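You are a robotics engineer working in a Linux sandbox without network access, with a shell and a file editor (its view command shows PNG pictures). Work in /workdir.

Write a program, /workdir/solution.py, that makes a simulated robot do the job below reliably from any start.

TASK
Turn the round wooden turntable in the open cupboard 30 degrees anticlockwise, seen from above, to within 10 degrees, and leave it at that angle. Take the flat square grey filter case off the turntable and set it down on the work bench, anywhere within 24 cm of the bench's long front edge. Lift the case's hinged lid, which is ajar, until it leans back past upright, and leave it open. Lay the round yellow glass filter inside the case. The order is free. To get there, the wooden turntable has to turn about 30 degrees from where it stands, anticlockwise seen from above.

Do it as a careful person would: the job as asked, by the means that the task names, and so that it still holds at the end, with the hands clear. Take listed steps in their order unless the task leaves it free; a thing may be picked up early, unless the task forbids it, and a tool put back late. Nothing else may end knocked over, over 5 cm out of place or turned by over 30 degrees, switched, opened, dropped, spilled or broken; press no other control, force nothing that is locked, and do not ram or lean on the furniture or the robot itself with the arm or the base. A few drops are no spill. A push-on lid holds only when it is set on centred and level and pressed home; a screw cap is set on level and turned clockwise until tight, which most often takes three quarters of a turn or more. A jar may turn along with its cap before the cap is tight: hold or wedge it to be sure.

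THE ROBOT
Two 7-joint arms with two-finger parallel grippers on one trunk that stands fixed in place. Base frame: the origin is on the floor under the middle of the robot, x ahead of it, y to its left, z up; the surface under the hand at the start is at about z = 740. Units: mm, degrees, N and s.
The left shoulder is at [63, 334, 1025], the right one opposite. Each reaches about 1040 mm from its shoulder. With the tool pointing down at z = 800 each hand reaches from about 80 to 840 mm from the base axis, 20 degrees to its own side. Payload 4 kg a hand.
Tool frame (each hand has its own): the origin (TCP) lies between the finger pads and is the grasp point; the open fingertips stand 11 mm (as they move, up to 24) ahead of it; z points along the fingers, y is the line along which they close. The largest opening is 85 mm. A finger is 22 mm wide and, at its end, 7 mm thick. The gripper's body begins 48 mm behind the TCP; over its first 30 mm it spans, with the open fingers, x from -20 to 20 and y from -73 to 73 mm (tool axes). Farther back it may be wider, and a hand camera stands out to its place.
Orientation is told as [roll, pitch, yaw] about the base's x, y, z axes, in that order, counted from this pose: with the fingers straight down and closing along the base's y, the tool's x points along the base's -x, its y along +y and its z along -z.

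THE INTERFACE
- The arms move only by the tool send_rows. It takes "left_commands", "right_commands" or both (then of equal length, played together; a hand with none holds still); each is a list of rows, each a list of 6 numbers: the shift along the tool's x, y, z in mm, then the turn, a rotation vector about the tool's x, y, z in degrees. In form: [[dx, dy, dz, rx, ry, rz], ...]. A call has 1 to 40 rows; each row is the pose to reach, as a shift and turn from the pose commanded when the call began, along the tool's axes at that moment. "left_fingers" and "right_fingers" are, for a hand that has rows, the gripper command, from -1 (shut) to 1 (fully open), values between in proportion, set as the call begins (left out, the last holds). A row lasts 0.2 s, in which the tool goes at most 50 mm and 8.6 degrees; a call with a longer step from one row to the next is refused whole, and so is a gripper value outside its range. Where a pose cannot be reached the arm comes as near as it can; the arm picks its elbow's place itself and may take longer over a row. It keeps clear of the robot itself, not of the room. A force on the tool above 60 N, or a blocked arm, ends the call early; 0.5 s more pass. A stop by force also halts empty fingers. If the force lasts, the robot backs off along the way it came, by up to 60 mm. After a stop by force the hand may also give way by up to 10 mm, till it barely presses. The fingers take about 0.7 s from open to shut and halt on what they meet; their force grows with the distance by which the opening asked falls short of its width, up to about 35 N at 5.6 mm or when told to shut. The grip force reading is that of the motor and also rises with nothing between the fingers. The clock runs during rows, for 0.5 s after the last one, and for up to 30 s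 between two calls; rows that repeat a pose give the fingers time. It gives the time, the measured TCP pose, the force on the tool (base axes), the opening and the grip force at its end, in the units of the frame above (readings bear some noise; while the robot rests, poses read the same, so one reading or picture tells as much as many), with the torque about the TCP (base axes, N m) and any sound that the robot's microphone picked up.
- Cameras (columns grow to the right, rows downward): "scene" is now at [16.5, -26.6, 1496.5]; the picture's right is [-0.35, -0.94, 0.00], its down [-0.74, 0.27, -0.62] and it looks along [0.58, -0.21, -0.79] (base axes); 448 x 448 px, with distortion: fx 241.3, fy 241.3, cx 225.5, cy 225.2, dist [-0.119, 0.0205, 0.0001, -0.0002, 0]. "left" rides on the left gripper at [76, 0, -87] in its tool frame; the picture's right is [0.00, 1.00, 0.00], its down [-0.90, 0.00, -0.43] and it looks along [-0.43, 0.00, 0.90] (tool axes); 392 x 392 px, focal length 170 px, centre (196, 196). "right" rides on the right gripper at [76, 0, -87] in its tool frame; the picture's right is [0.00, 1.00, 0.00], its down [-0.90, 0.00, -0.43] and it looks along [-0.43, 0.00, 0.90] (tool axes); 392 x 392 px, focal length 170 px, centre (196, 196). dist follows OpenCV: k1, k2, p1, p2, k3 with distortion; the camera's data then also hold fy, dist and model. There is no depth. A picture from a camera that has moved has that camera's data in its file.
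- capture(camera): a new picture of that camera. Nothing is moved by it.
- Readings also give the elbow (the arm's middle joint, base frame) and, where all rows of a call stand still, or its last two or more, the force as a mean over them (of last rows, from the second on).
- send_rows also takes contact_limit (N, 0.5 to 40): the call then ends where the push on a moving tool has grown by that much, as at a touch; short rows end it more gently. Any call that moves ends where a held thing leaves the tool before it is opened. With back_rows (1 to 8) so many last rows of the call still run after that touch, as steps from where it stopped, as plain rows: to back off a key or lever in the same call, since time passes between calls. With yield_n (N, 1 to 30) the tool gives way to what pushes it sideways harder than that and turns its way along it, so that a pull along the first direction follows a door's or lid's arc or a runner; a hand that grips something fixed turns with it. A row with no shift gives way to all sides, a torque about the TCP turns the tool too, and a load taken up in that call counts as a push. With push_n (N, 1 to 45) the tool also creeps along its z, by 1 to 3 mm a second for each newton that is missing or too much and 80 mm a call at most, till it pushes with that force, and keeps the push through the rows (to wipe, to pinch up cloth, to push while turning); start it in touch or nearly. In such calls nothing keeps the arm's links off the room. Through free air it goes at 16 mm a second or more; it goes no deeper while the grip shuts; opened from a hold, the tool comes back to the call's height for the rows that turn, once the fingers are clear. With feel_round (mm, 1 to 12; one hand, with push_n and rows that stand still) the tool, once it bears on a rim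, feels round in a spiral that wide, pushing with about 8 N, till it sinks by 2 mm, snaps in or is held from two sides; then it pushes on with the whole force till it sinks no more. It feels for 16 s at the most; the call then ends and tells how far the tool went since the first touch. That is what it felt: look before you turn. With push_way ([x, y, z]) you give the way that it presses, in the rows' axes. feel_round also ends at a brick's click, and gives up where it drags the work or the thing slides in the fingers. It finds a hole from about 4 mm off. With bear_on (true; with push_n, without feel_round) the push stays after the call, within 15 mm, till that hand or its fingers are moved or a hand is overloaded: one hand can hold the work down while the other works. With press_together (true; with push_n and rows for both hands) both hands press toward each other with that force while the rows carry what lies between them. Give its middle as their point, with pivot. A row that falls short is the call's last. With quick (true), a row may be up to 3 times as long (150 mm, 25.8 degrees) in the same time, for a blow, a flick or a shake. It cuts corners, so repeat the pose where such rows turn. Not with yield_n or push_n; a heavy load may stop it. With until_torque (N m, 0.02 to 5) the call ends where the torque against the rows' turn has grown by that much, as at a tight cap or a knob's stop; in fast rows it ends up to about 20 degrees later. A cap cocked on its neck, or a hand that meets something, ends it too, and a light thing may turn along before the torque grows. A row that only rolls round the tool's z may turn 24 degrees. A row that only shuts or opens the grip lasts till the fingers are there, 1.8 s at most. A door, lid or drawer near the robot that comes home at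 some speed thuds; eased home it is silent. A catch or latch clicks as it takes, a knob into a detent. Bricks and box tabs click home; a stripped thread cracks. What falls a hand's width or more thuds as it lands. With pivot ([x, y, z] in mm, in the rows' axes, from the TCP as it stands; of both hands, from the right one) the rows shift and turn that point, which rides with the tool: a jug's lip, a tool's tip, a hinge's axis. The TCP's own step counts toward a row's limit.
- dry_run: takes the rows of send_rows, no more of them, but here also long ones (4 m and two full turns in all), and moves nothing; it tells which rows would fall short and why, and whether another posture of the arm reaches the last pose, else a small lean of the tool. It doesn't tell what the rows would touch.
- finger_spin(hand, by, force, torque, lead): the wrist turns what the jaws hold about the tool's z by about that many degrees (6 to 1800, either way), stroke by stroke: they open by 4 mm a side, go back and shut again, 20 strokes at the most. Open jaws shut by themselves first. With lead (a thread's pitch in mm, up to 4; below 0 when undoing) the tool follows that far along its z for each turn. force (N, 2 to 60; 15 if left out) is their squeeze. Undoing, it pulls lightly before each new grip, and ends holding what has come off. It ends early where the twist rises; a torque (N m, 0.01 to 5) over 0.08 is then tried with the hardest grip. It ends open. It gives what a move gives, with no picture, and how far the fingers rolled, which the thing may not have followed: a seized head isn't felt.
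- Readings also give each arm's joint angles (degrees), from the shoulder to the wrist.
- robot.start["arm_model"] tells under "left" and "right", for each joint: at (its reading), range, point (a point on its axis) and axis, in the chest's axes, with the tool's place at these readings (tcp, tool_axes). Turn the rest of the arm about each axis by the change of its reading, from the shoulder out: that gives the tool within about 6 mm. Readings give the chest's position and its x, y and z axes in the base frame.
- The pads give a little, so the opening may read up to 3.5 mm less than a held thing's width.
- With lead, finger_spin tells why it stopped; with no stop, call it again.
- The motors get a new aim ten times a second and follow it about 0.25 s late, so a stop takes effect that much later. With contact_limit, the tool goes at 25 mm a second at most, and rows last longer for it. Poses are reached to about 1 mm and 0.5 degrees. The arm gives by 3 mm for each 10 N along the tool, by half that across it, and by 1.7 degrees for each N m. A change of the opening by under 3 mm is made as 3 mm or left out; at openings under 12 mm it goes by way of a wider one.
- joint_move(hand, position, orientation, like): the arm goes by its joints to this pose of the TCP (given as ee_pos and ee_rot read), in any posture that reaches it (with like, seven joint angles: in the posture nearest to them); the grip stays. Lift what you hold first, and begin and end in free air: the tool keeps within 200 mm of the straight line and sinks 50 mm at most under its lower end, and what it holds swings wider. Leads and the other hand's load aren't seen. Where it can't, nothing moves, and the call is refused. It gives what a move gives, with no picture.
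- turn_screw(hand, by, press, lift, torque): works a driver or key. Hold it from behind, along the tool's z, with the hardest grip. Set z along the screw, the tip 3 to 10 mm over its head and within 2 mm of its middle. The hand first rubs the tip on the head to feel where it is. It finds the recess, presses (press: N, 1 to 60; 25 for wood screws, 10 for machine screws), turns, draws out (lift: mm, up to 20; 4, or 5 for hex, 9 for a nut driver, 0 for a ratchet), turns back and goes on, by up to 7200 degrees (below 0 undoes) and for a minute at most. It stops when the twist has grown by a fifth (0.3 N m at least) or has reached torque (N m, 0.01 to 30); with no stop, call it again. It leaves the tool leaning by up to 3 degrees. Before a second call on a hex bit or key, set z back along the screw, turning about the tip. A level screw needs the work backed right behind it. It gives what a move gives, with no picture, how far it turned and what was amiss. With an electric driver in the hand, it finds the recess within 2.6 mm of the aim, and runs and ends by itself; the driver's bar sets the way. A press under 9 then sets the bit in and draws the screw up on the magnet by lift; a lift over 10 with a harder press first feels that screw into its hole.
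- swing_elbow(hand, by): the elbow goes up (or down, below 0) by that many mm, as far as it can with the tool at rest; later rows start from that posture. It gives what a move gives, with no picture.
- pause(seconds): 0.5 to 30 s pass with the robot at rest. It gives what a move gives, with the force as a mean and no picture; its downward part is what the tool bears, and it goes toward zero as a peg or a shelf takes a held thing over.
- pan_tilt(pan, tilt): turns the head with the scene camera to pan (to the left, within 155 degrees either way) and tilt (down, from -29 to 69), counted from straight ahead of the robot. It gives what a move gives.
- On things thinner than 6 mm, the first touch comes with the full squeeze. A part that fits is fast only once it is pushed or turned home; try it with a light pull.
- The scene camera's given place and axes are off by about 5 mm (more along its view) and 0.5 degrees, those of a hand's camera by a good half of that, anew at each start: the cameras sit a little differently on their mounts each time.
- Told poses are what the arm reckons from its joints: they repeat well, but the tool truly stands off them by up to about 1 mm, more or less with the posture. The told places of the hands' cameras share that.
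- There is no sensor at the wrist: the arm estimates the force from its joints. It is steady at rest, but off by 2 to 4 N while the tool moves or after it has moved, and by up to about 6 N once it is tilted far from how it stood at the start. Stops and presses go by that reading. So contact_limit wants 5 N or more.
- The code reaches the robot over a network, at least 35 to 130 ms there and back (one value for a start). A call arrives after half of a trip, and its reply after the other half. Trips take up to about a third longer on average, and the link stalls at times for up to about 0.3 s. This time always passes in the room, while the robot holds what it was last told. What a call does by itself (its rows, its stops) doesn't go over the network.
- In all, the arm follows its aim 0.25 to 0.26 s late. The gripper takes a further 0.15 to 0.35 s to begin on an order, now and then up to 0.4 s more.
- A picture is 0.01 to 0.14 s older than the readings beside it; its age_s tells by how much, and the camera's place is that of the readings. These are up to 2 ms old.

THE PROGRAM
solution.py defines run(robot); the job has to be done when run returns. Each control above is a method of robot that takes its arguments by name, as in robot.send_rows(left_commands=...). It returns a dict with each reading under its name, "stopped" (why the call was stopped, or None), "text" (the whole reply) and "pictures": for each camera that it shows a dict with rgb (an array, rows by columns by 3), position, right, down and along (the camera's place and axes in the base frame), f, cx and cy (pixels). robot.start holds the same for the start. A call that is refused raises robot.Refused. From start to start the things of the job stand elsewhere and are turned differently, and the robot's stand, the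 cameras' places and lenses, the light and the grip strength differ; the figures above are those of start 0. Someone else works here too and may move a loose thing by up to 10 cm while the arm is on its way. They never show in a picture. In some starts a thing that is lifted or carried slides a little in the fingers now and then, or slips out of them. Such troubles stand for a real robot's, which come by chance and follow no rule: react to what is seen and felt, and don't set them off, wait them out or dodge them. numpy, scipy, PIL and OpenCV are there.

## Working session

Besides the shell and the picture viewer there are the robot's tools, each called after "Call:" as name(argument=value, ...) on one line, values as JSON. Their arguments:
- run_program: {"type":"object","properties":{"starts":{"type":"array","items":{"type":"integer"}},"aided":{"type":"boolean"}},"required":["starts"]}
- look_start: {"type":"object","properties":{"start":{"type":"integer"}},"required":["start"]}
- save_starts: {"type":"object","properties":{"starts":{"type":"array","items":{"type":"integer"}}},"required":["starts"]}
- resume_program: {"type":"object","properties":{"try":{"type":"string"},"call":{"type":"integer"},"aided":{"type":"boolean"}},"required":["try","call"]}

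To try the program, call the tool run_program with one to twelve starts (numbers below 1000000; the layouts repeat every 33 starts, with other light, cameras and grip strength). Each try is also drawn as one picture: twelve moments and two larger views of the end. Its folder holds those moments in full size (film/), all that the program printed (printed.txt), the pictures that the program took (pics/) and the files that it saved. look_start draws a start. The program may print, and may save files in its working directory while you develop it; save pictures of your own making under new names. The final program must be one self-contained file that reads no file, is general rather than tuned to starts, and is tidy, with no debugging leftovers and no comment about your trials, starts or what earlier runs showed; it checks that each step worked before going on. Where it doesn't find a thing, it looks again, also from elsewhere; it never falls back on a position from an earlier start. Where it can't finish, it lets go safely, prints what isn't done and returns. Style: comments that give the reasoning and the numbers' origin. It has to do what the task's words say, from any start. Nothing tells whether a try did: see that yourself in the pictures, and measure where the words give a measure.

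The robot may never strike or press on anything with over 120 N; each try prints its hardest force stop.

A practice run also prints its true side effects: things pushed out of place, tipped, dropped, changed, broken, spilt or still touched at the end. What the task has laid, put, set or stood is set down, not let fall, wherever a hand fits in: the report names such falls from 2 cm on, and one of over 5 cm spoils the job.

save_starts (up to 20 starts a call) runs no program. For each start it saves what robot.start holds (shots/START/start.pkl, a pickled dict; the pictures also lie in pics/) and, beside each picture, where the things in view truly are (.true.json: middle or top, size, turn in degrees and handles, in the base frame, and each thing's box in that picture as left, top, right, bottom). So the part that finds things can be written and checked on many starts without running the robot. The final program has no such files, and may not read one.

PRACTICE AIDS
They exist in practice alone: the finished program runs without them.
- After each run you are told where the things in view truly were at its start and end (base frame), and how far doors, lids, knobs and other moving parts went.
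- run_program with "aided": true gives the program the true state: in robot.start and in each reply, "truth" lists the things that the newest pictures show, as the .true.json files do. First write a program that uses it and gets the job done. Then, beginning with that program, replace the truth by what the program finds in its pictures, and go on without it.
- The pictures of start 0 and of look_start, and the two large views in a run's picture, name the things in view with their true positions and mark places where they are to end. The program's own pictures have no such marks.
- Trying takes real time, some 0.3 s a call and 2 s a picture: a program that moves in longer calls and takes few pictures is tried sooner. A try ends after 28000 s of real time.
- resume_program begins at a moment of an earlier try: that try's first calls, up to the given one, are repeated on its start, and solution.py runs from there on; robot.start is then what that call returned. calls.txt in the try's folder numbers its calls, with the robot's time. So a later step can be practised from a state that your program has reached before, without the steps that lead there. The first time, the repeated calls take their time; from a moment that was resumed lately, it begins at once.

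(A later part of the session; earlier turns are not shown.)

Call:
resume_program(try="025_start6", call=43, aided=true)

```text
start 6: the program ran to its end; ended at 205 s after 45 calls; force stops 0; side effects: filter case tipped; picture: runs/027_start6/film.png
truly, at the start (base frame, mm): wooden turntable middle [910.0, -190.0, 973.0], turned to -0.0 degrees (shut 0.0, open 360.0); grey filter case middle [834.0, -85.0, 990.0], turned -135.0 degrees; bench front strip top [315.0, 0.0, 740.0], turned -90.0 degrees; grey filter case lid middle [838.0, -88.0, 1020.0], turned to 24.6 degrees (shut 0.0, open 125.0); yellow filter middle [286.0, 96.0, 743.0], turned -161.0 degrees; grey filter case top [835.0, -85.0, 986.0], turned -135.0 degrees; wide-angle lens front cap middle [482.0, 68.0, 841.0], turned -70.0 degrees; wide-angle lens focus ring middle [482.0, 68.0, 804.0], turned to 0.0 degrees (shut 0.0, open 120.0); wide-angle lens middle [482.0, 68.0, 792.0], turned -70.0 degrees
truly, at the end (base frame, mm): wooden turntable middle [910.0, -190.0, 973.0], turned to 28.9 degrees (shut 0.0, open 360.0); grey filter case middle [341.0, -283.0, 788.0], turned -180.0 degrees; bench front strip top [315.0, 0.0, 740.0], turned -90.0 degrees; grey filter case lid middle [341.0, -294.0, 788.0], turned to 2.7 degrees (shut 0.0, open 125.0); yellow filter middle [286.0, 96.0, 743.0], turned -161.0 degrees; grey filter case top [341.0, -279.0, 787.0], turned -180.0 degrees; ultra-wide lens front cap middle [480.0, -70.0, 799.0], turned -115.0 degrees; ultra-wide lens focus ring middle [480.0, -70.0, 787.0], turned to 0.0 degrees (shut 0.0, open 120.0); ultra-wide lens middle [480.0, -70.0, 771.0], turned -115.0 degrees; wide-angle lens front cap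 middle [482.0, 68.0, 841.0], turned -70.0 degrees; wide-angle lens focus ring middle [482.0, 68.0, 804.0], turned to 0.0 degrees (shut 0.0, open 120.0); wide-angle lens middle [482.0, 68.0, 792.0], turned -70.0 degrees; reportage lens front cap middle [572.0, 0.0, 829.0], turned -82.0 degrees; reportage lens focus ring middle [572.0, 0.0, 799.0], turned to 0.0 degrees (shut 0.0, open 120.0); reportage lens middle [572.0, 0.0, 786.0], turned -82.0 degrees; right cupboard door middle [646.0, -455.0, 990.0], turned to 128.0 degrees (shut 0.0, open 128.0)
truly, parts that move: wooden turntable turns from 0 (shut) to 360 (open) degrees: -0 at the start, -0 to 28.9 on the way, 28.9 at the end; grey filter case lid turns from 0 (shut) to 125 (open) degrees: 24.6 at the start, 2.6 to 24.6 on the way, 2.7 at the end; wide-angle lens focus ring turns from 0 (shut) to 120 (open) degrees: 0 at the start, 0 to 0 on the way, 0 at the end; right cupboard door turns from 0 (shut) to 128 (open) degrees: 128 at the start, 128 to 128 on the way, 128 at the end; telephoto lens aperture ring turns from 0 (shut) to 51 (open) degrees: 0 at the start, 0 to 0 on the way, 0 at the end; telephoto lens focus ring turns from 0 (shut) to 120 (open) degrees: 0 at the start, 0 to 0 on the way, 0 at the end; ultra-wide lens focus ring turns from 0 (shut) to 120 (open) degrees: 0 at the start, 0 to 0 on the way, 0 at the end; macro lens aperture ring turns from 0 (shut) to 60 (open) degrees: 0 at the start, 0 to 0 on the way, 0 at the end
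.9  865.7] 24.0 [-0.9, -3.2, -1.7] [([340.0, -279.0, 808.0], 85, None), ([340.0, -290.0, 809.0], None, 2.7)]
back [ 340.2 -265.7  846.6] 24.0 [-0.8, -2.7, -0.2] [([340.0, -279.0, 789.0], 85, None), ([340.0, -290.0, 790.0], None, 2.7)]
open [ 340.3 -265.7  846.9] 38.1 [-0.8, -2.7, 0.3] [([341.0, -283.0, 788.0], 90, None), ([341.0, -295.0, 788.0], None, 2.7)]
2s [ 340.3 -265.7  846.9] 38.1 [-0.8, -2.7, 0.3] [([341.0, -283.0, 788.0], 90, None), ([341.0, -294.0, 788.0], None, 2.7)]
out [ 340.4 -190.8  840.8] 38.1 [-0.4, -4.6, -1.4] [([341.0, -283.0, 788.0], 90, None), ([341.0, -294.0, 788.0], None, 2.7)]
Traceback (most recent call last):
  File "solution.py", line 1542, in run
    try: _run(R())
         ~~~~^^^^^
  File "solution.py", line 1491, in run
    if before in done and attempt(robot, name, step):
                          ~~~~~~~^^^^^^^^^^^^^^^^^^^
  File "solution.py", line 1473, in attempt
    step()
    ~~~~^^
  File "solution.py", line 1294, in fetch_case
    if not self.case_in_cupboard and not self.case_stands_well() and self.straighten_case():
                                                                     ~~~~~~~~~~~~~~~~~~~~^^
  File "solution.py", line 1287, in straighten_case
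    arm.withdraw(TAB_GAP, APPROACH)
    ~~~~~~~~~~~~^^^^^^^^^^^^^^^^^^^
  File "solution.py", line 1570, in _withdraw
    self.feel([self.pose.backed(distance)]); show('out'); raise SystemError
                                                          ^^^^^^^^^^^^^^^^^
SystemError
```

```bash
cd /workdir && ls dev dev/src && wc -l dev/src/*.py && cat dev/src/70_job.py
```

```text
dev:
build.sh
cam.py
common.py
e1.py
e2.py
e3.py
e4.py
e5.py
ed.py
kin.py
landings.py
last.sh
lg.sh
lib0.py
lint.py
mimic.py
mkresume.py
mont.py
mounts.pkl
scan.py
src
src_018
src_020
src_024
sum.sh
t1.py
t10.py
t11.py
t12.py
t13.py
t14.py
t2.py
t3.py
t4.py
t5.py
t6.py
t7.py
t8.py
t9.py
t_ba.py
t_ba2.py
t_land.py
t_plan.py
t_plan2.py
t_plan3.py
t_plan4.py
t_plan5.py
t_route.py
u1.py
u10.py
u11.py
u12.py
u13.py
u2.py
u3.py
u4.py
u5.py
u6.py
u7.py
u8.py
u9.py

dev/src:
10_geometry.py
20_vision.py
30_things.py
35_bench.py
40_room.py
50_arm.py
60_ways.py
70_job.py
x_collect.py
x_dbg.py
x_drop.py
x_log.py
x_shut.py
x_watch.py
  182 dev/src/10_geometry.py
   84 dev/src/20_vision.py
  169 dev/src/30_things.py
   42 dev/src/35_bench.py
   85 dev/src/40_room.py
  268 dev/src/50_arm.py
  135 dev/src/60_ways.py
  530 dev/src/70_job.py
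   74 dev/src/x_collect.py
   50 dev/src/x_dbg.py
   24 dev/src/x_drop.py
    6 dev/src/x_log.py
   10 dev/src/x_shut.py
   13 dev/src/x_watch.py
 1672 total
# ---------------------------------------------------------------------------------------
# The job
# ---------------------------------------------------------------------------------------

# Least scores that count as "found", each about midway between true and false fits.
PADS_FIT, TABLE_FIT, GRAIN_FIT, FILTER_FIT = 1.0, 0.7, 8.0, 0.5
CASE_FIT, CASE_SEARCH_FIT = 0.52, 0.62      # a wide search turns up better false fits
ATTEMPTS = 5


class Job:
    """The steps of the task, and what has been seen so far.

    Each step begins and ends with a look, so that it can simply be run again after Trouble.
    """

    def __init__(self, robot):
        self.robot = robot
        self.room = Room(bench=[lambda points: points[..., 2] - BENCH_Z],
                         robot=[drum(np.array([0, 0, 1600]), 70, 900),          # the head's post
                                drum(np.array([60, -330, 1080]), 70, 400)])     # the right shoulder
        self.arm, self.idle_arm = Arm(robot, "right", self.room), Arm(robot, "left", self.room)
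        self.mount = self.edge = self.top = self.case = self.filter = None
        self.first_grain, self.turned = None, 0.0
        self.fallen = False     # the case slipped, and has not been set down since

    # ----- looking

    def note_table(self, top):
        self.top = top
        self.room.update(turntable=[drum(top, TABLE_RADIUS, 33)], cupboard=cupboard_solids(upright(top, 0)))

    def note_case(self, case):
        self.case = case
        self.room["case"] = case_solids(case)

    def note_filter(self, place):
        self.filter = place
        self.room["filter"] = [drum(place + FILTER_THICK * UP, FILTER_RADIUS, FILTER_THICK)]

    @property
    def case_in_cupboard(self):
        return self.case is None or self.case.pose.p[2] > BENCH_Z + TABLE_OVER_BENCH / 2

    def hand_view(self):
        return View(self.robot.capture(camera="right")["pictures"]["right"], self.arm.pose @ self.mount)

    def head_views(self):
        for pan, tilt in ((-10, 50), (-35, 45), (20, 55)):
            self.robot.pan_tilt(pan=pan, tilt=tilt)
            yield View(self.robot.capture(camera="scene")["pictures"]["scene"])

    def view_from(self, ways):
        """Go to the first of some viewpoints that the arm can take, and look."""
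        if not any(norm(way[0].p - self.arm.pose.p) < 8 for way in ways):
            self.arm.travel(self.arm.plan(ways, FULL_GAP, enough=25))
        return self.hand_view()

    def bench_places(self):
        """Places that, with 180 mm round each, cover the bench in the right arm's reach."""
        return list(grid(self.edge + np.array([130, 380]), [-300, -50, 200], BENCH_Z).reshape(-1, 3))

    def survey(self):
        """Swing both arms out of the head's view and take stock of the room."""
        start = self.robot.start
        views = [View(start["pictures"][side]) for side in ("left", "right")]
        mounts = [camera_mount(views[1], Arm(self.robot, "right", self.room).pose)]
        for arm, azimuth in ((self.idle_arm, 50), (self.arm, -15)):
            shoulder = arm.kinematics.points[0]
            arm.follow(arc(arm.pose, UP, shoulder, azimuth - azimuth_of(arm.pose.p - shoulder)))
        self.room["idle arm"] = self.idle_arm.solids()
        views.append(View(self.robot.capture(camera="right")["pictures"]["right"]))
        self.mount, fit = max(mounts + [camera_mount(views[2], self.arm.pose)], key=itemgetter(1))
        if fit < PADS_FIT:
            raise Trouble("the hand's camera does not show the finger pads")
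        edges = [edge for edge in map(find_bench_edge, views) if edge]
        if not edges:
            raise Trouble("the bench's edge is not to be seen")
        self.edge = np.median(edges)
        for view in self.head_views():
            top, fit = find_turntable(view)
            if fit > TABLE_FIT:
                break
        else:
            raise Trouble("the turntable is not to be seen")
        self.note_table(top)
        middle = np.array([self.edge + 200, 0, BENCH_Z])
        place, fit = max((find_filter(view, middle, 350) for view in views), key=itemgetter(1))
        if fit > FILTER_FIT:
            self.note_filter(place)
        # From the edge to the cupboard, and half again as high as the tallest lens.
        self.room["clutter"] = [clutter_solid(views, np.array([self.edge + 15, -650, BENCH_Z + 4]),
                                              np.array([top[0] - 160, 450, BENCH_Z + 150]), place)]

    def look_at_table(self, for_case):
        """See where the turntable stands and how far it has turned; True if the case is on it."""
        measured = False
        for offset, azimuth, dip in (([-250, 20, 90], 0, 30), ([-240, -40, 130], 15, 42)):
            view = self.view_from([[pointing(self.top + offset, azimuth, dip)]])
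            top, fit = fit_turntable(view, self.top, 20)
            if fit < TABLE_FIT:
                continue
            self.note_table(top)
            found = for_case and self.spot_case(view, top, TABLE_RADIUS - 10)
            grain, fit = grain_direction(view, top, self.case if found else None)
            if fit < GRAIN_FIT:
                continue
            if self.first_grain is None:
                self.first_grain = grain
            # The grain repeats every half turn; the hand's own strokes tell which half it is.
            self.turned += wrap(grain - self.first_grain - self.turned, 180)
            measured = True
            if found or not for_case:
                return found
        if not measured:
            raise Trouble("the turntable's rim and grain cannot be made out")
        return False

    def spot_case(self, view, middle, radius):
        """Search a view for the case, standing round about a place; True if it is there."""
        steps = np.arange(-radius, radius, 6.0)
        places = (middle + grid(steps, steps, 0)).reshape(-1, 3)
        places = places[(norm(places - middle) < radius) & (places[:, 0] > self.edge + 25)]
        expected = self.case if self.case and norm(self.case.pose.p - middle) < radius else None
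        for lids in ([self.case.lid if self.case else LID_AJAR], [None, *range(5, 130, 20)]):
            case, fit = search_case(view, places, lids, expected)
            as_expected = expected and norm(case.pose.p - expected.pose.p) < 10
            if fit > (CASE_FIT if as_expected else CASE_SEARCH_FIT):
                self.note_case(case)
                return True
        return False

    def find_case(self):
        """Look for the case where it should be, from two sides, and then all over."""
        if self.case_in_cupboard and self.look_at_table(for_case=True):
            return
        looks = [(place, 0) for place in self.bench_places()]
        if not self.case_in_cupboard:
            looks[:0] = [(np.r_[self.case.pose.p[:2], BENCH_Z], self.case.facing + side) for side in (180, 90)]
        for place, azimuth in looks:
            with suppress(NoRoom):
                if self.spot_case(self.view_from(list(look_ways(place, azimuth))), place, 180):
                    return
        if self.case_in_cupboard or not self.look_at_table(for_case=True):
            raise Trouble("the case is nowhere to be seen")

    def confirm_case(self, within, least_fit=CASE_FIT):
        """A closer look on the way in; gives the case if it still is where it was."""
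        case, fit = fit_case(self.hand_view(), self.case)
        if fit < least_fit or norm(case.pose.p - self.case.pose.p) > within:
            raise Trouble("the case is no longer where it was")
        return case

    def find_filter(self):
        """Look for the filter from the head, and failing that with the hand, place by place."""
        def views():
            yield from self.head_views()
            for place in ([] if self.filter is None else [self.filter]) + self.bench_places():
                with suppress(NoRoom):
                    yield self.view_from(list(look_ways(place, 0)))

        if not any(self.spot_filter(view, np.array([self.edge + 150, -50, BENCH_Z]), 400) for view in views()):
            raise Trouble("the yellow filter is nowhere to be seen")

    def spot_filter(self, view, near, reach):
        place, fit = find_filter(view, near, reach)
        if fit > FILTER_FIT:
            self.note_filter(place)
        return fit > FILTER_FIT

    # ----- the turntable

    def turn_table(self, goal):
        """Turn the turntable stroke by stroke until it stands `goal` degrees from where it began."""
        arm = self.arm
        for _ in range(8):
            rest = goal - self.turned
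            if abs(rest) < TURN_SLACK:
                return
            angle = rest / np.ceil(abs(rest) / 36)      # more would bring the wrist to the doors
            ways = (way for way in rim_ways(self.top, angle)
                    if self.room.distance(way[1].backed(-12).p, ["case"]) > PAD_HALF + 18)
            plan = arm.plan(ways, RIM_GAP, ["turntable", "case"])
            arm.travel(plan)
            try:
                arm.follow([plan.way[1]], step=5, contact_limit=10)
                arm.grip(0)
                arm.expect_grip(TABLE_THICK, "the turntable's rim")
                arm.follow(arc(arm.pose, UP, self.top, angle))
                self.turned += angle
            finally:
                arm.withdraw(RIM_GAP, APPROACH)
            self.look_at_table(for_case=self.case_in_cupboard)
        raise Trouble(f"the turntable stands at {self.turned:.0f} degrees")

    def set_table(self):
        self.look_at_table(for_case=self.case_in_cupboard)
        self.turn_table(TURN_GOAL)

    # ----- the case

    def case_in_strip(self):
        depth = self.case.pose.p[0] - self.edge
        reach = TRAY_HALF * np.abs(self.case.pose.R[0, :2]).sum() + 8     # the edge is known to 8 mm
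        return not (self.case_in_cupboard or self.case.upturned) and reach < depth < STRIP_DEPTH - reach

    def plan_taking(self, case):
        # Out of the cupboard: straight back, until the case is well clear of the turntable.
        way_out = (self.top[0] - 250 - case.pose.p[0]) * X if self.case_in_cupboard else 15 * UP
        return self.arm.plan(case_ways(case, way_out), WALL_GAP, ["turntable", "bench"])

    def handy_angle(self):
        """The turntable's angle at which the hand gets at the case: if it can be, the final one."""
        offset, options = self.case.pose.p - self.top, []
        for angle in [TURN_GOAL, self.turned, *sorted(range(-150, 180, 15), key=abs)]:
            pose = self.case.pose.turned((angle - self.turned) * UP, self.top)
            # A case that overhangs the rim stays at the open front, away from the cupboard's walls.
            if norm(offset) > TABLE_RADIUS - 50 and pose.p[0] > self.case.pose.p[0] + 10:
                continue
            plan = self.plan_taking(replace(self.case, pose=pose))
            options.append((plan.spare if plan else 0, angle))
            if plan and plan.spare >= 12:
                break
        return max(options, key=itemgetter(0))[1]

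    def can_reach_into(self, case, spare):
        plan = self.arm.plan(tray_ways(case, CARRY_HEIGHTS[0]), TRAY_GAP, ["bench", "filter"], enough=spare)
        return plan is not None and plan.spare >= spare

    def workable(self, case, spare):
        """Whether the arm can reach into a case that stands so, and open it, with room to spare."""
        if case.lid < LID_ENOUGH:
            plan = self.plan_opening(case)
            if plan is None or plan.spare < spare:
                return False
        return self.can_reach_into(case, spare)

    def case_stands_well(self):
        with self.room.without("case"):
            return self.case_in_strip() and self.case.lid > LID_AJAR - 4 and self.workable(self.case, 0)

    def goals(self, can_bring=lambda goal: True):
        """Free places in the front strip, with facings, at which the rest of the job can be done."""
        case = replace(self.case, lid=max(self.case.lid, LID_AJAR))
        if self.case_in_strip() and self.workable(case, 0):
            yield case
        # Sideways on, the lid is opened most easily; of the two ways, the one with less turning.
        facings = sorted(range(-180, 180, 15),
                         key=lambda facing: abs(abs(facing) - 90) + 0.3 * abs(wrap(facing - case.facing)))
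        # The arm is most nimble a little inside its shoulder. Deep in the strip the elbow stays
        # off its stop; 90 mm from the strip's far side even a corner of the case is 20 mm inside.
        for y in sorted(range(-560, 200, 30), key=lambda y: abs(y + 260)):
            place = np.array([self.edge + STRIP_DEPTH - 90, y, BENCH_Z])
            if (self.room.distance(place[None], ["clutter", "filter", "cupboard"]) < 110
                    or not self.can_reach_into(replace(case, pose=upright(place, 180)), 4)):
                continue
            for facing in facings:
                goal = replace(case, pose=upright(place, facing))
                if can_bring(goal) and self.workable(goal, 4):
                    yield goal

    def plan_carrying(self, taking, grasp, load):
        """A goal for the case, and a plan that goes on from its taking to there in rows alone."""
        def can_set_down(goal):
            down = goal.pose @ grasp
            plan = self.arm.plan([[down, down.backed(APPROACH)]], WALL_GAP, ["bench"], load)
            return plan and plan.spare > 10

        for goal in itertools.islice(self.goals(can_set_down), 20):
            carries = carry_ways(taking[-1] @ grasp.inverse(), goal.pose, grasp)
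            plan = self.arm.plan((taking + carry for carry in carries), WALL_GAP, ["turntable", "bench"], load, 10)
            if plan:
                return goal, plan
        raise Trouble("there is no free place for the case")

    def plan_dragging(self, case):
        """A goal for a case on the bench, and a plan that brings it there by its tab; or no plan."""
        approaches = [way for way in tab_ways(case) if self.arm.plan([way], TAB_GAP, ["bench"])]
        middle = case.lid_pose.local(case.pose.p)

        def ways(goal):
            for track, approach in itertools.product(drag_tracks(case, goal), approaches):
                # The corners reach 67 mm from the middle; a case that lies nearer has to move away.
                room = self.room.distance(np.array([lid.place(middle) for lid in [case.lid_pose, *track]]),
                                          set(self.room) - {"bench"})
                if room[1:].min() > min(room[0], 75):
                    drag = [lid @ case.lid_pose.inverse() @ approach[-1] for lid in track]
                    yield approach + drag + righting_way(case, track[-1], drag[-1])

        for goal in itertools.islice(self.goals(lambda goal: abs(goal.pose.R[0, 0]) < 0.01), 12 * bool(approaches)):
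            plan = self.arm.plan(ways(goal), TAB_GAP, ["bench"], enough=5)
            if plan:
                return goal, plan
        return None, None

    def straighten_case(self):
        """Put a case that has fallen or been moved to rights by its tab; False if that cannot be had."""
        arm, seen = self.arm, self.case
        # With the lid down the case looks much the same from all sides, so the fingers feel for the tab.
        for turn in (0, 180, 90, -90) if seen.lid < 2 * LID_DOWN else (0,):
            case = replace(seen, pose=seen.pose.turned(turn * UP, seen.pose.p))
            with self.room.without("case"):
                goal, plan = self.plan_dragging(case)
            if not plan:
                continue
            arm.travel(plan)
            self.note_case(case)
            self.note_case(self.confirm_case(12))
            above, front, pinch = (self.case.lid_pose @ case.lid_pose.inverse() @ pose for pose in plan.way[1:4])
            try:
                arm.follow([above])
                arm.follow([front], step=5, contact_limit=10)
                arm.feel([pinch], step=3, contact_limit=6)
                if case.upturned:
                    arm.lower(pinch)
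                arm.grip(0)
                if arm.holds(TAB_WIDE):
                    arm.follow(plan.way[4:-1], step=15)
                    self.note_case(goal)
                    return True
            finally:
                arm.withdraw(TAB_GAP, APPROACH)
        self.note_case(seen)
        return False

    def fetch_case(self):
        arm = self.arm
        self.find_case()
        if not self.case_in_cupboard and not self.case_stands_well() and self.straighten_case():
            self.find_case()
        if self.case.lid < LID_AJAR - 4:
            raise Trouble("the case lies upside down" if self.case.upturned else "the case's lid is down")
        stands_well = self.case_stands_well()
        with self.room.without("case"):
            if stands_well and not (self.fallen and self.plan_taking(self.case)):
                return
            angle = self.handy_angle() if self.case_in_cupboard else self.turned
        self.turn_table(angle)
        with self.room.without("case"):
            taking = self.plan_taking(self.case)
            if taking is None:
                raise NoRoom
            grasp = self.case.pose.inverse() @ taking.way[3]
            load = case_load(self.case, taking.way[3])
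            goal, plan = self.plan_carrying(taking.way, grasp, load)
        _, before, _, pinch, lifted, *carry, down, _ = plan.way
        arm.travel(plan)
        try:
            arm.follow([before], step=15)
            self.take_case(grasp)
            self.room.pop("case")
            arm.follow([arm.pose.shifted(lifted.p - pinch.p)], step=5)
            arm.follow(carry, step=20)
            arm.lower(down)
            arm.expect_grip(WALL, "the tray's wall")
            self.fallen = False
            self.note_case(goal)
        finally:
            if "case" not in self.room:
                self.break_off_carry(grasp, load)
            arm.withdraw(WALL_GAP, APPROACH, ceiling=before.p[2])
        self.find_case()
        if not self.case_in_strip():
            raise Trouble("the case does not stand in the bench's front strip")

    def take_case(self, grasp):
        """Close in with a look before each stretch, and pinch the wall."""
        arm = self.arm
        for within, back in ((10, CASE_NEAR), (4, 0)):
            self.note_case(self.confirm_case(within))
            arm.follow([(self.case.pose @ grasp).backed(back)], step=5, contact_limit=10)
        self.confirm_case(4)
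        arm.grip(0)
        arm.expect_grip(WALL, "the tray's wall")

    def break_off_carry(self, grasp, load):
        """Set the case down if it is still held; either way it is to be looked for under the hand."""
        self.fallen = not self.arm.holds(WALL)
        if not self.fallen:
            self.put_down((self.arm.pose @ grasp.inverse()).p, load)
        held = self.arm.pose @ grasp.inverse()
        height = self.top[2] if norm((held.p - self.top)[:2]) < TABLE_RADIUS else BENCH_Z
        self.note_case(replace(self.case, pose=upright([*held.p[:2], height], azimuth_of(held.R[:, 0]))))

    def put_down(self, underside, load):
        """Let a load that cannot go where it should down on the nearest free spot of the bench."""
        arm = self.arm
        spots = grid(self.edge + np.arange(80, 500, 40), np.arange(-560, 300, 40), BENCH_Z).reshape(-1, 3)
        spots = spots[self.room.distance(spots, set(self.room) - {"bench"}) > 90]
        for shift in sorted(spots - underside, key=norm):
            above = arm.pose.shifted(shift * [1, 1, 0])
            if arm.can_follow([above, arm.pose.shifted(shift)], ["bench", "turntable"], load):
                arm.feel([above])
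                break
        arm.lower(arm.pose.shifted((BENCH_Z - underside[2]) * UP))

    # ----- the lid

    def plan_opening(self, case):
        # Under an ajar lid the lower knuckle is 5 to 15 mm off the bench, by the hand's skew.
        return self.arm.plan(lid_ways(case), LID_GAP, ["case"], enough=8)

    def open_lid(self):
        arm = self.arm
        self.fetch_case()
        if self.case.lid > LID_ENOUGH:
            return
        plan, hinge = self.plan_opening(self.case), self.case.lid_pose
        arm.travel(plan)
        self.confirm_case(15, 0.35)     # only a rough check: from here the lid is seen edge-on
        try:
            arm.follow([plan.way[1]], step=5, contact_limit=10)
            arm.grip(0)
            arm.expect_grip(WALL, "the lid")
            arm.follow(arc(arm.pose, -hinge.R[:, 1], hinge.p, LID_GOAL - self.case.lid))
            self.note_case(replace(self.case, lid=LID_GOAL))
        finally:
            arm.withdraw(LID_GAP, APPROACH)
        self.find_case()
        if self.case.lid < LID_ENOUGH:
            raise Trouble(f"the lid stands at {self.case.lid:.0f} degrees")

    # ----- the filter

    def filter_inside(self):
        """With the case in view: does it stand open in the strip, the filter on the tray's floor?"""
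        return (self.case_in_strip() and self.case.lid > LID_ENOUGH
                and self.spot_filter(self.hand_view(), self.case.pose.p + WALL * UP, TRAY_HALF)
                and np.abs(self.case.pose.local(self.filter)[:2]).max() < TRAY_HALF - FILTER_RADIUS - 1)

    def lay_filter(self):
        arm = self.arm
        self.open_lid()
        if self.filter_inside():
            return
        self.find_filter()
        tips = finger_balls(FULL_GAP)[:, :3]
        ways = (way for way in filter_ways(self.filter, self.case)
                if self.room.distance(way[1].place(tips), ["case"]).min() > PAD_HALF)
        plan = arm.plan(ways, FULL_GAP, ["bench", "case", "filter"], FILTER_LOAD, enough=8)
        arm.travel(plan)
        try:
            self.take_filter(plan.way[1])
            self.place_filter()
        except Trouble:
            if arm.holds(2 * FILTER_RADIUS):
                self.put_down(arm.pose.p - FILTER_GRIP * UP, FILTER_LOAD)
            raise
        finally:
            arm.withdraw(max(arm.gap, TRAY_GAP), 100)
        self.find_case()
        if not self.filter_inside():
            raise Trouble("the case does not stand open in its place with the filter in it")

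    def take_filter(self, take):
        """Come down with a look before each stretch, and grip the rim."""
        arm = self.arm
        for within, back in ((30, 30), (10, 0), (5, 0)):
            if not self.spot_filter(self.hand_view(), self.filter, 130):
                raise Trouble("the filter is not under the hand")
            if norm(self.filter[:2] - arm.pose.p[:2]) > within:
                raise Trouble("the filter is no longer where it was")
            take = Pose(self.filter + FILTER_GRIP * UP, take.R)
            arm.follow([take.backed(back)], step=5, contact_limit=10)
        arm.grip(0)
        arm.expect_grip(2 * FILTER_RADIUS, "the filter")

    def carry_filter(self, heights):
        """Lift the filter and bring it in front of the tray; gives the pose over the tray."""
        arm = self.arm
        for way in itertools.chain(*(tray_ways(self.case, high) for high in heights)):
            lifted = arm.pose.backed(way[0].p[2] - arm.pose.p[2])
            if (arm.can_follow([lifted, *way], ["bench", "case", "filter"], FILTER_LOAD)
                    and all(self.room.distance(pose.p, ["case"]) > FILTER_RADIUS + 5
                            for pose in subdivided([lifted, way[0]], 10, 90))):
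                arm.follow([lifted], step=8)
                arm.follow([way[0]], step=20)
                arm.expect_grip(2 * FILTER_RADIUS, "the filter")
                return way[1]
        raise NoRoom

    def place_filter(self):
        """Carry the filter to the case, see where that stands now, and let the filter down into it."""
        arm, heights = self.arm, CARRY_HEIGHTS
        for _ in range(4):
            over, expected = self.carry_filter(heights), self.case.pose.p
            seen = self.spot_case(self.hand_view(), expected, 120)
            if seen and norm(self.case.pose.p - expected) < 10:
                break
            heights = sorted(heights, reverse=not seen)     # from higher up more is in view
        else:
            raise Trouble("the case is no longer where it was")
        down = Pose(self.case.pose.p + (WALL + FILTER_GRIP) * UP, over.R)
        arm.follow([down.backed(over.p[2] - down.p[2]), down.backed(25)], step=20)
        if arm.lower(down) > (TRAY_HIGH - WALL) / 2:
            arm.follow([down.backed(25)])
            raise Trouble("the filter does not go down to the tray's floor")

    def stand_clear(self):
        above = np.array([self.edge + 130, -250, BENCH_Z + 280])
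        turns = sorted(range(-180, 180, 45), key=lambda turn: -heading(turn) @ self.arm.pose.R[:, 0])
        self.arm.travel(self.arm.plan([[pointing(above, turn, 80)] for turn in turns], FULL_GAP, enough=25))


def attempt(robot, name, step):
    for _ in range(ATTEMPTS):
        try:
            step()
            return True
        except (Trouble, robot.Refused) as trouble:
            print(f"{name}: {trouble}")
    return False


def run(robot):
    job = Job(robot)
    # Each step with the one that has to be done before it.
    steps = [("looking round", job.survey, None),
             ("setting the case on the bench", job.fetch_case, job.survey),
             ("turning the turntable", job.set_table, job.survey),
             ("opening the lid", job.open_lid, job.fetch_case),
             ("laying the filter in the case", job.lay_filter, job.open_lid),
             ("standing clear", job.stand_clear, job.survey)]
    done = [None]
    for name, step, before in steps:
        if before in done and attempt(robot, name, step):
            done.append(step)
    undone = [name for name, step, _ in steps if step not in done]
    print("Not done: " + ", ".join(undone) if undone else
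          f"Done: turntable at {job.turned:.0f} degrees, lid at {job.case.lid:.0f} degrees.")
```

```bash
cd /workdir && cat dev/src/60_ways.py
```

```text
# ---------------------------------------------------------------------------------------
# Ways for the tool, the most natural first
# ---------------------------------------------------------------------------------------

APPROACH = 75.0         # fingers come in and go out along their length from this far back
CASE_NEAR = 45.0        # from here the fingertips have 15 mm to go to the tray
RIM_GAP = 45.0          # 12 mm of play above and below the turntable
WALL_GAP = 14.0         # the inner finger has to pass between the tray's wall and the lid's tab
LID_GAP = 24.0          # the lower finger has to pass between the lid and the tray
TAB_GAP = 38.0          # 7 mm of play on either side of the tab
ROLL_OVER, STAND_ANGLE = 113.0, 94.0
TRAY_GAP = 70.0         # frees the filter and, set corner to corner, stays off the tray's walls
FILTER_GRIP = tip_lead(2 * FILTER_RADIUS) + 2   # TCP height for fingertips 2 mm over the bench
FILTER_LOAD = np.array([[x, 0, FILTER_GRIP - 16, 20] for x in (-20, 20)])   # as in finger_balls
CARRY_HEIGHTS = (30.0, 170.0)   # a load goes just over the tray's wall, or else over everything


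def rim_ways(top, angle):
    """Pinch the rim where it overhangs the shelf, with a level hand, and go round with it."""
    for middle, skew, roll in itertools.product((190, 200, 180, 210, 170, 220, 160), (0, 15), (-90, 90)):
        rim = top + (TABLE_RADIUS - 2) * heading(middle - angle / 2) - TABLE_THICK / 2 * UP
        pinch = pointing(rim, skew - angle / 2, 0, roll)
        swing = arc(pinch, UP, top, angle)
        yield [pinch.backed(APPROACH), pinch, *swing, swing[-1].backed(APPROACH)]


def case_ways(case, way_out):
    """Pinch a wall of the tray under the ajar lid, since the case is wider than the hand opens.

    The fingers slope in over a corner: just steeply enough for the wrist to stay off the
    bench, 4 mm clear of the crossing wall, until their tips are 1.5 mm over the tray's floor.
    """
    dip, over = 29.0, 4.0
    depth = (TRAY_HIGH + over * np.cos(np.radians(dip)) - WALL - 1.5) / np.sin(np.radians(dip))
    for azimuth, wall in ((180, Y), (180, -Y), (90, X), (-90, X)):
        corner = wall * (TRAY_HALF - WALL / 2) - heading(azimuth) * (TRAY_HALF - WALL) + TRAY_HIGH * UP
        pinch = case.pose @ pointing(corner, azimuth, dip)
        pinch = pinch.shifted(pinch.R @ [PAD_HALF + over, 0, depth - tip_lead(0)])
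        near, lifted = pinch.backed(CASE_NEAR), pinch.shifted(15 * UP)
        before = near.backed(45, ceiling=near.p[2])     # level, or the camera meets the cupboard's top
        yield [before.shifted(way_out / 2), before, near, pinch, lifted, lifted.shifted(way_out)]


def case_load(case, tool):
    """Balls, as in finger_balls, over the corners of the held tray and of its lid."""
    corners = [frame.place([x, y, z]) for y in (-30, 30)
               for frame, x, z in ((case.pose, -30, 7), (case.pose, 30, 7), (case.lid_pose, 80, 0))]
    return np.c_[tool.local(np.array(corners)), np.full(len(corners), 25)]


def carry_ways(start, goal, grasp):
    """Carry the case level, and low as early as there is room: a slip is then a short fall.

    Where the hand has to swing past straight ahead, it does so early, before the elbow folds up.
    """
    turn, down = spin_vector(goal.R @ start.R.T), goal @ grasp
    for high, share, aside, early in itertools.product((30, 70, 170), (0.05, 0.35), (0, -90), (0, 0.5)):
        place = np.r_[(start.p + share * (goal.p - start.p) + aside * Y)[:2], BENCH_Z + high]
        vias = [Pose(place, spin(part * turn) @ start.R) for part in (share, share + early)]
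        track = subdivided([start, *vias, goal.shifted(high * UP), goal.shifted(25 * UP)], 75, 24)
        yield [*(pose @ grasp for pose in track), down, down.backed(APPROACH)]


def tab_ways(case):
    """Pinch the lid's tab by its sides from above, which can be done whichever way the case faces.

    Each way leads from a look at the whole case, down in front of the tab, to the pinch.
    """
    lid = case.lid_pose
    # An upturned case has its tab flat on the bench, where only upright fingers get at it.
    for dip, turn in [(90, 0)] if case.upturned else itertools.product((90, 65), (180, 0)):
        hand = pointing(lid.place(LID_LONG * X), case.facing + turn, dip)
        # The square at the pads' end lies over the tab and just short of the lid's edge.
        out = lid.R[:, 0] * (PAD_HALF / np.abs(lid.R[:, 0] @ hand.R).max() - 1)
        pinch = hand.shifted(out).backed(tip_lead(TAB_WIDE) - (WALL - 1 if case.upturned else PAD_HALF))
        front = pinch.shifted(10 * lid.R[:, 0])
        lookout = Pose(np.r_[case.pose.p[:2], pinch.p[2]], pinch.R).backed(70).shifted(-45 * pinch.R[:, 0])
        yield [lookout, front.backed(45), front, pinch]


def drag_tracks(case, goal):
    """The lid's poses while the case is dragged to a goal, or to where it rolls over onto it."""
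    start, end = case.lid_pose, replace(goal, lid=case.lid).lid_pose
    if case.upturned:
        end = lying_case(goal.pose.place(-ROLL_OVER * X), goal.facing + 180, None).lid_pose
    turn = spin_vector(end.R @ start.R.T)
    shift = (end @ start.inverse()).place(case.pose.p) - case.pose.p
    for aside, share in itertools.product((0, -90, 90), (0.5, 0, 1)):
        yield subdivided([start, start.turned(share * turn, case.pose.p).shifted(shift / 3 + aside * Y), end], 30, 12)


def righting_way(case, lid, pinch):
    """With the tab held, raise a lid that is down, or stand an upturned case on its hinge."""
    if not case.upturned:
        swing = arc(pinch, -lid.R[:, 1], lid.p, max(LID_AJAR + 5 - case.lid, 0))
        return [*swing, swing[-1].backed(APPROACH)]
    swing = arc(pinch, lid.R[:, 1], lid.p, STAND_ANGLE)
    return [*swing, swing[-1].shifted(APPROACH * UP)]


def lid_ways(case):
    """Pinch the lid's free edge beside the tab and swing it about the hinge."""
    lid = case.lid_pose
    for skew, side, roll in itertools.product((0, 25, 45), (1, -1), (-90, 90)):
        pinch = lid @ pointing([LID_LONG - 12, 31 * side, 0], 180 + skew * side, 0, roll * side).backed(12)
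        swing = arc(pinch, -lid.R[:, 1], lid.p, LID_GOAL - case.lid)
        yield [pinch.backed(APPROACH), pinch, *swing[::2], swing[-1].backed(APPROACH)]


def tray_ways(case, high):
    """Bring the filter in over a front corner of the tray, at some height over the bench.

    The fingers stand toward the tray's corners, where there is room to open them, and the
    camera leads, so that it sees the whole tray past the filter before the last stretch.
    """
    for azimuth in (case.facing + 135, case.facing - 135):
        over = pointing(case.pose.p + (FILTER_GRIP + high) * UP, azimuth, 90)
        yield [over.shifted(-75 * heading(azimuth)), over, over.backed(WALL - high), over.backed(100)]


def filter_ways(place, case):
    """Take the filter from above by its rim, in a posture that also leads into the tray."""
    for high, twist in itertools.product(CARRY_HEIGHTS, (0, 45, -45, 90, -90)):
        for way in tray_ways(case, high):
            take = Pose(place + FILTER_GRIP * UP, spin(twist * UP) @ way[0].R)
            yield [take.backed(100), take, take.backed(high), *way]


def look_ways(place, azimuth):
    """Look down on a place on the bench, past the fingers, at a slant that shows a lid's angle."""
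    for (dip, back), turn in itertools.product(((50, 120), (75, 200)), (35, -35, 70, -70, 0, 125, -125, 180)):
        aim = pointing(place + 20 * UP, azimuth + turn, dip)
        yield [aim.shifted(aim.R @ [-35, 0, -back])]
```

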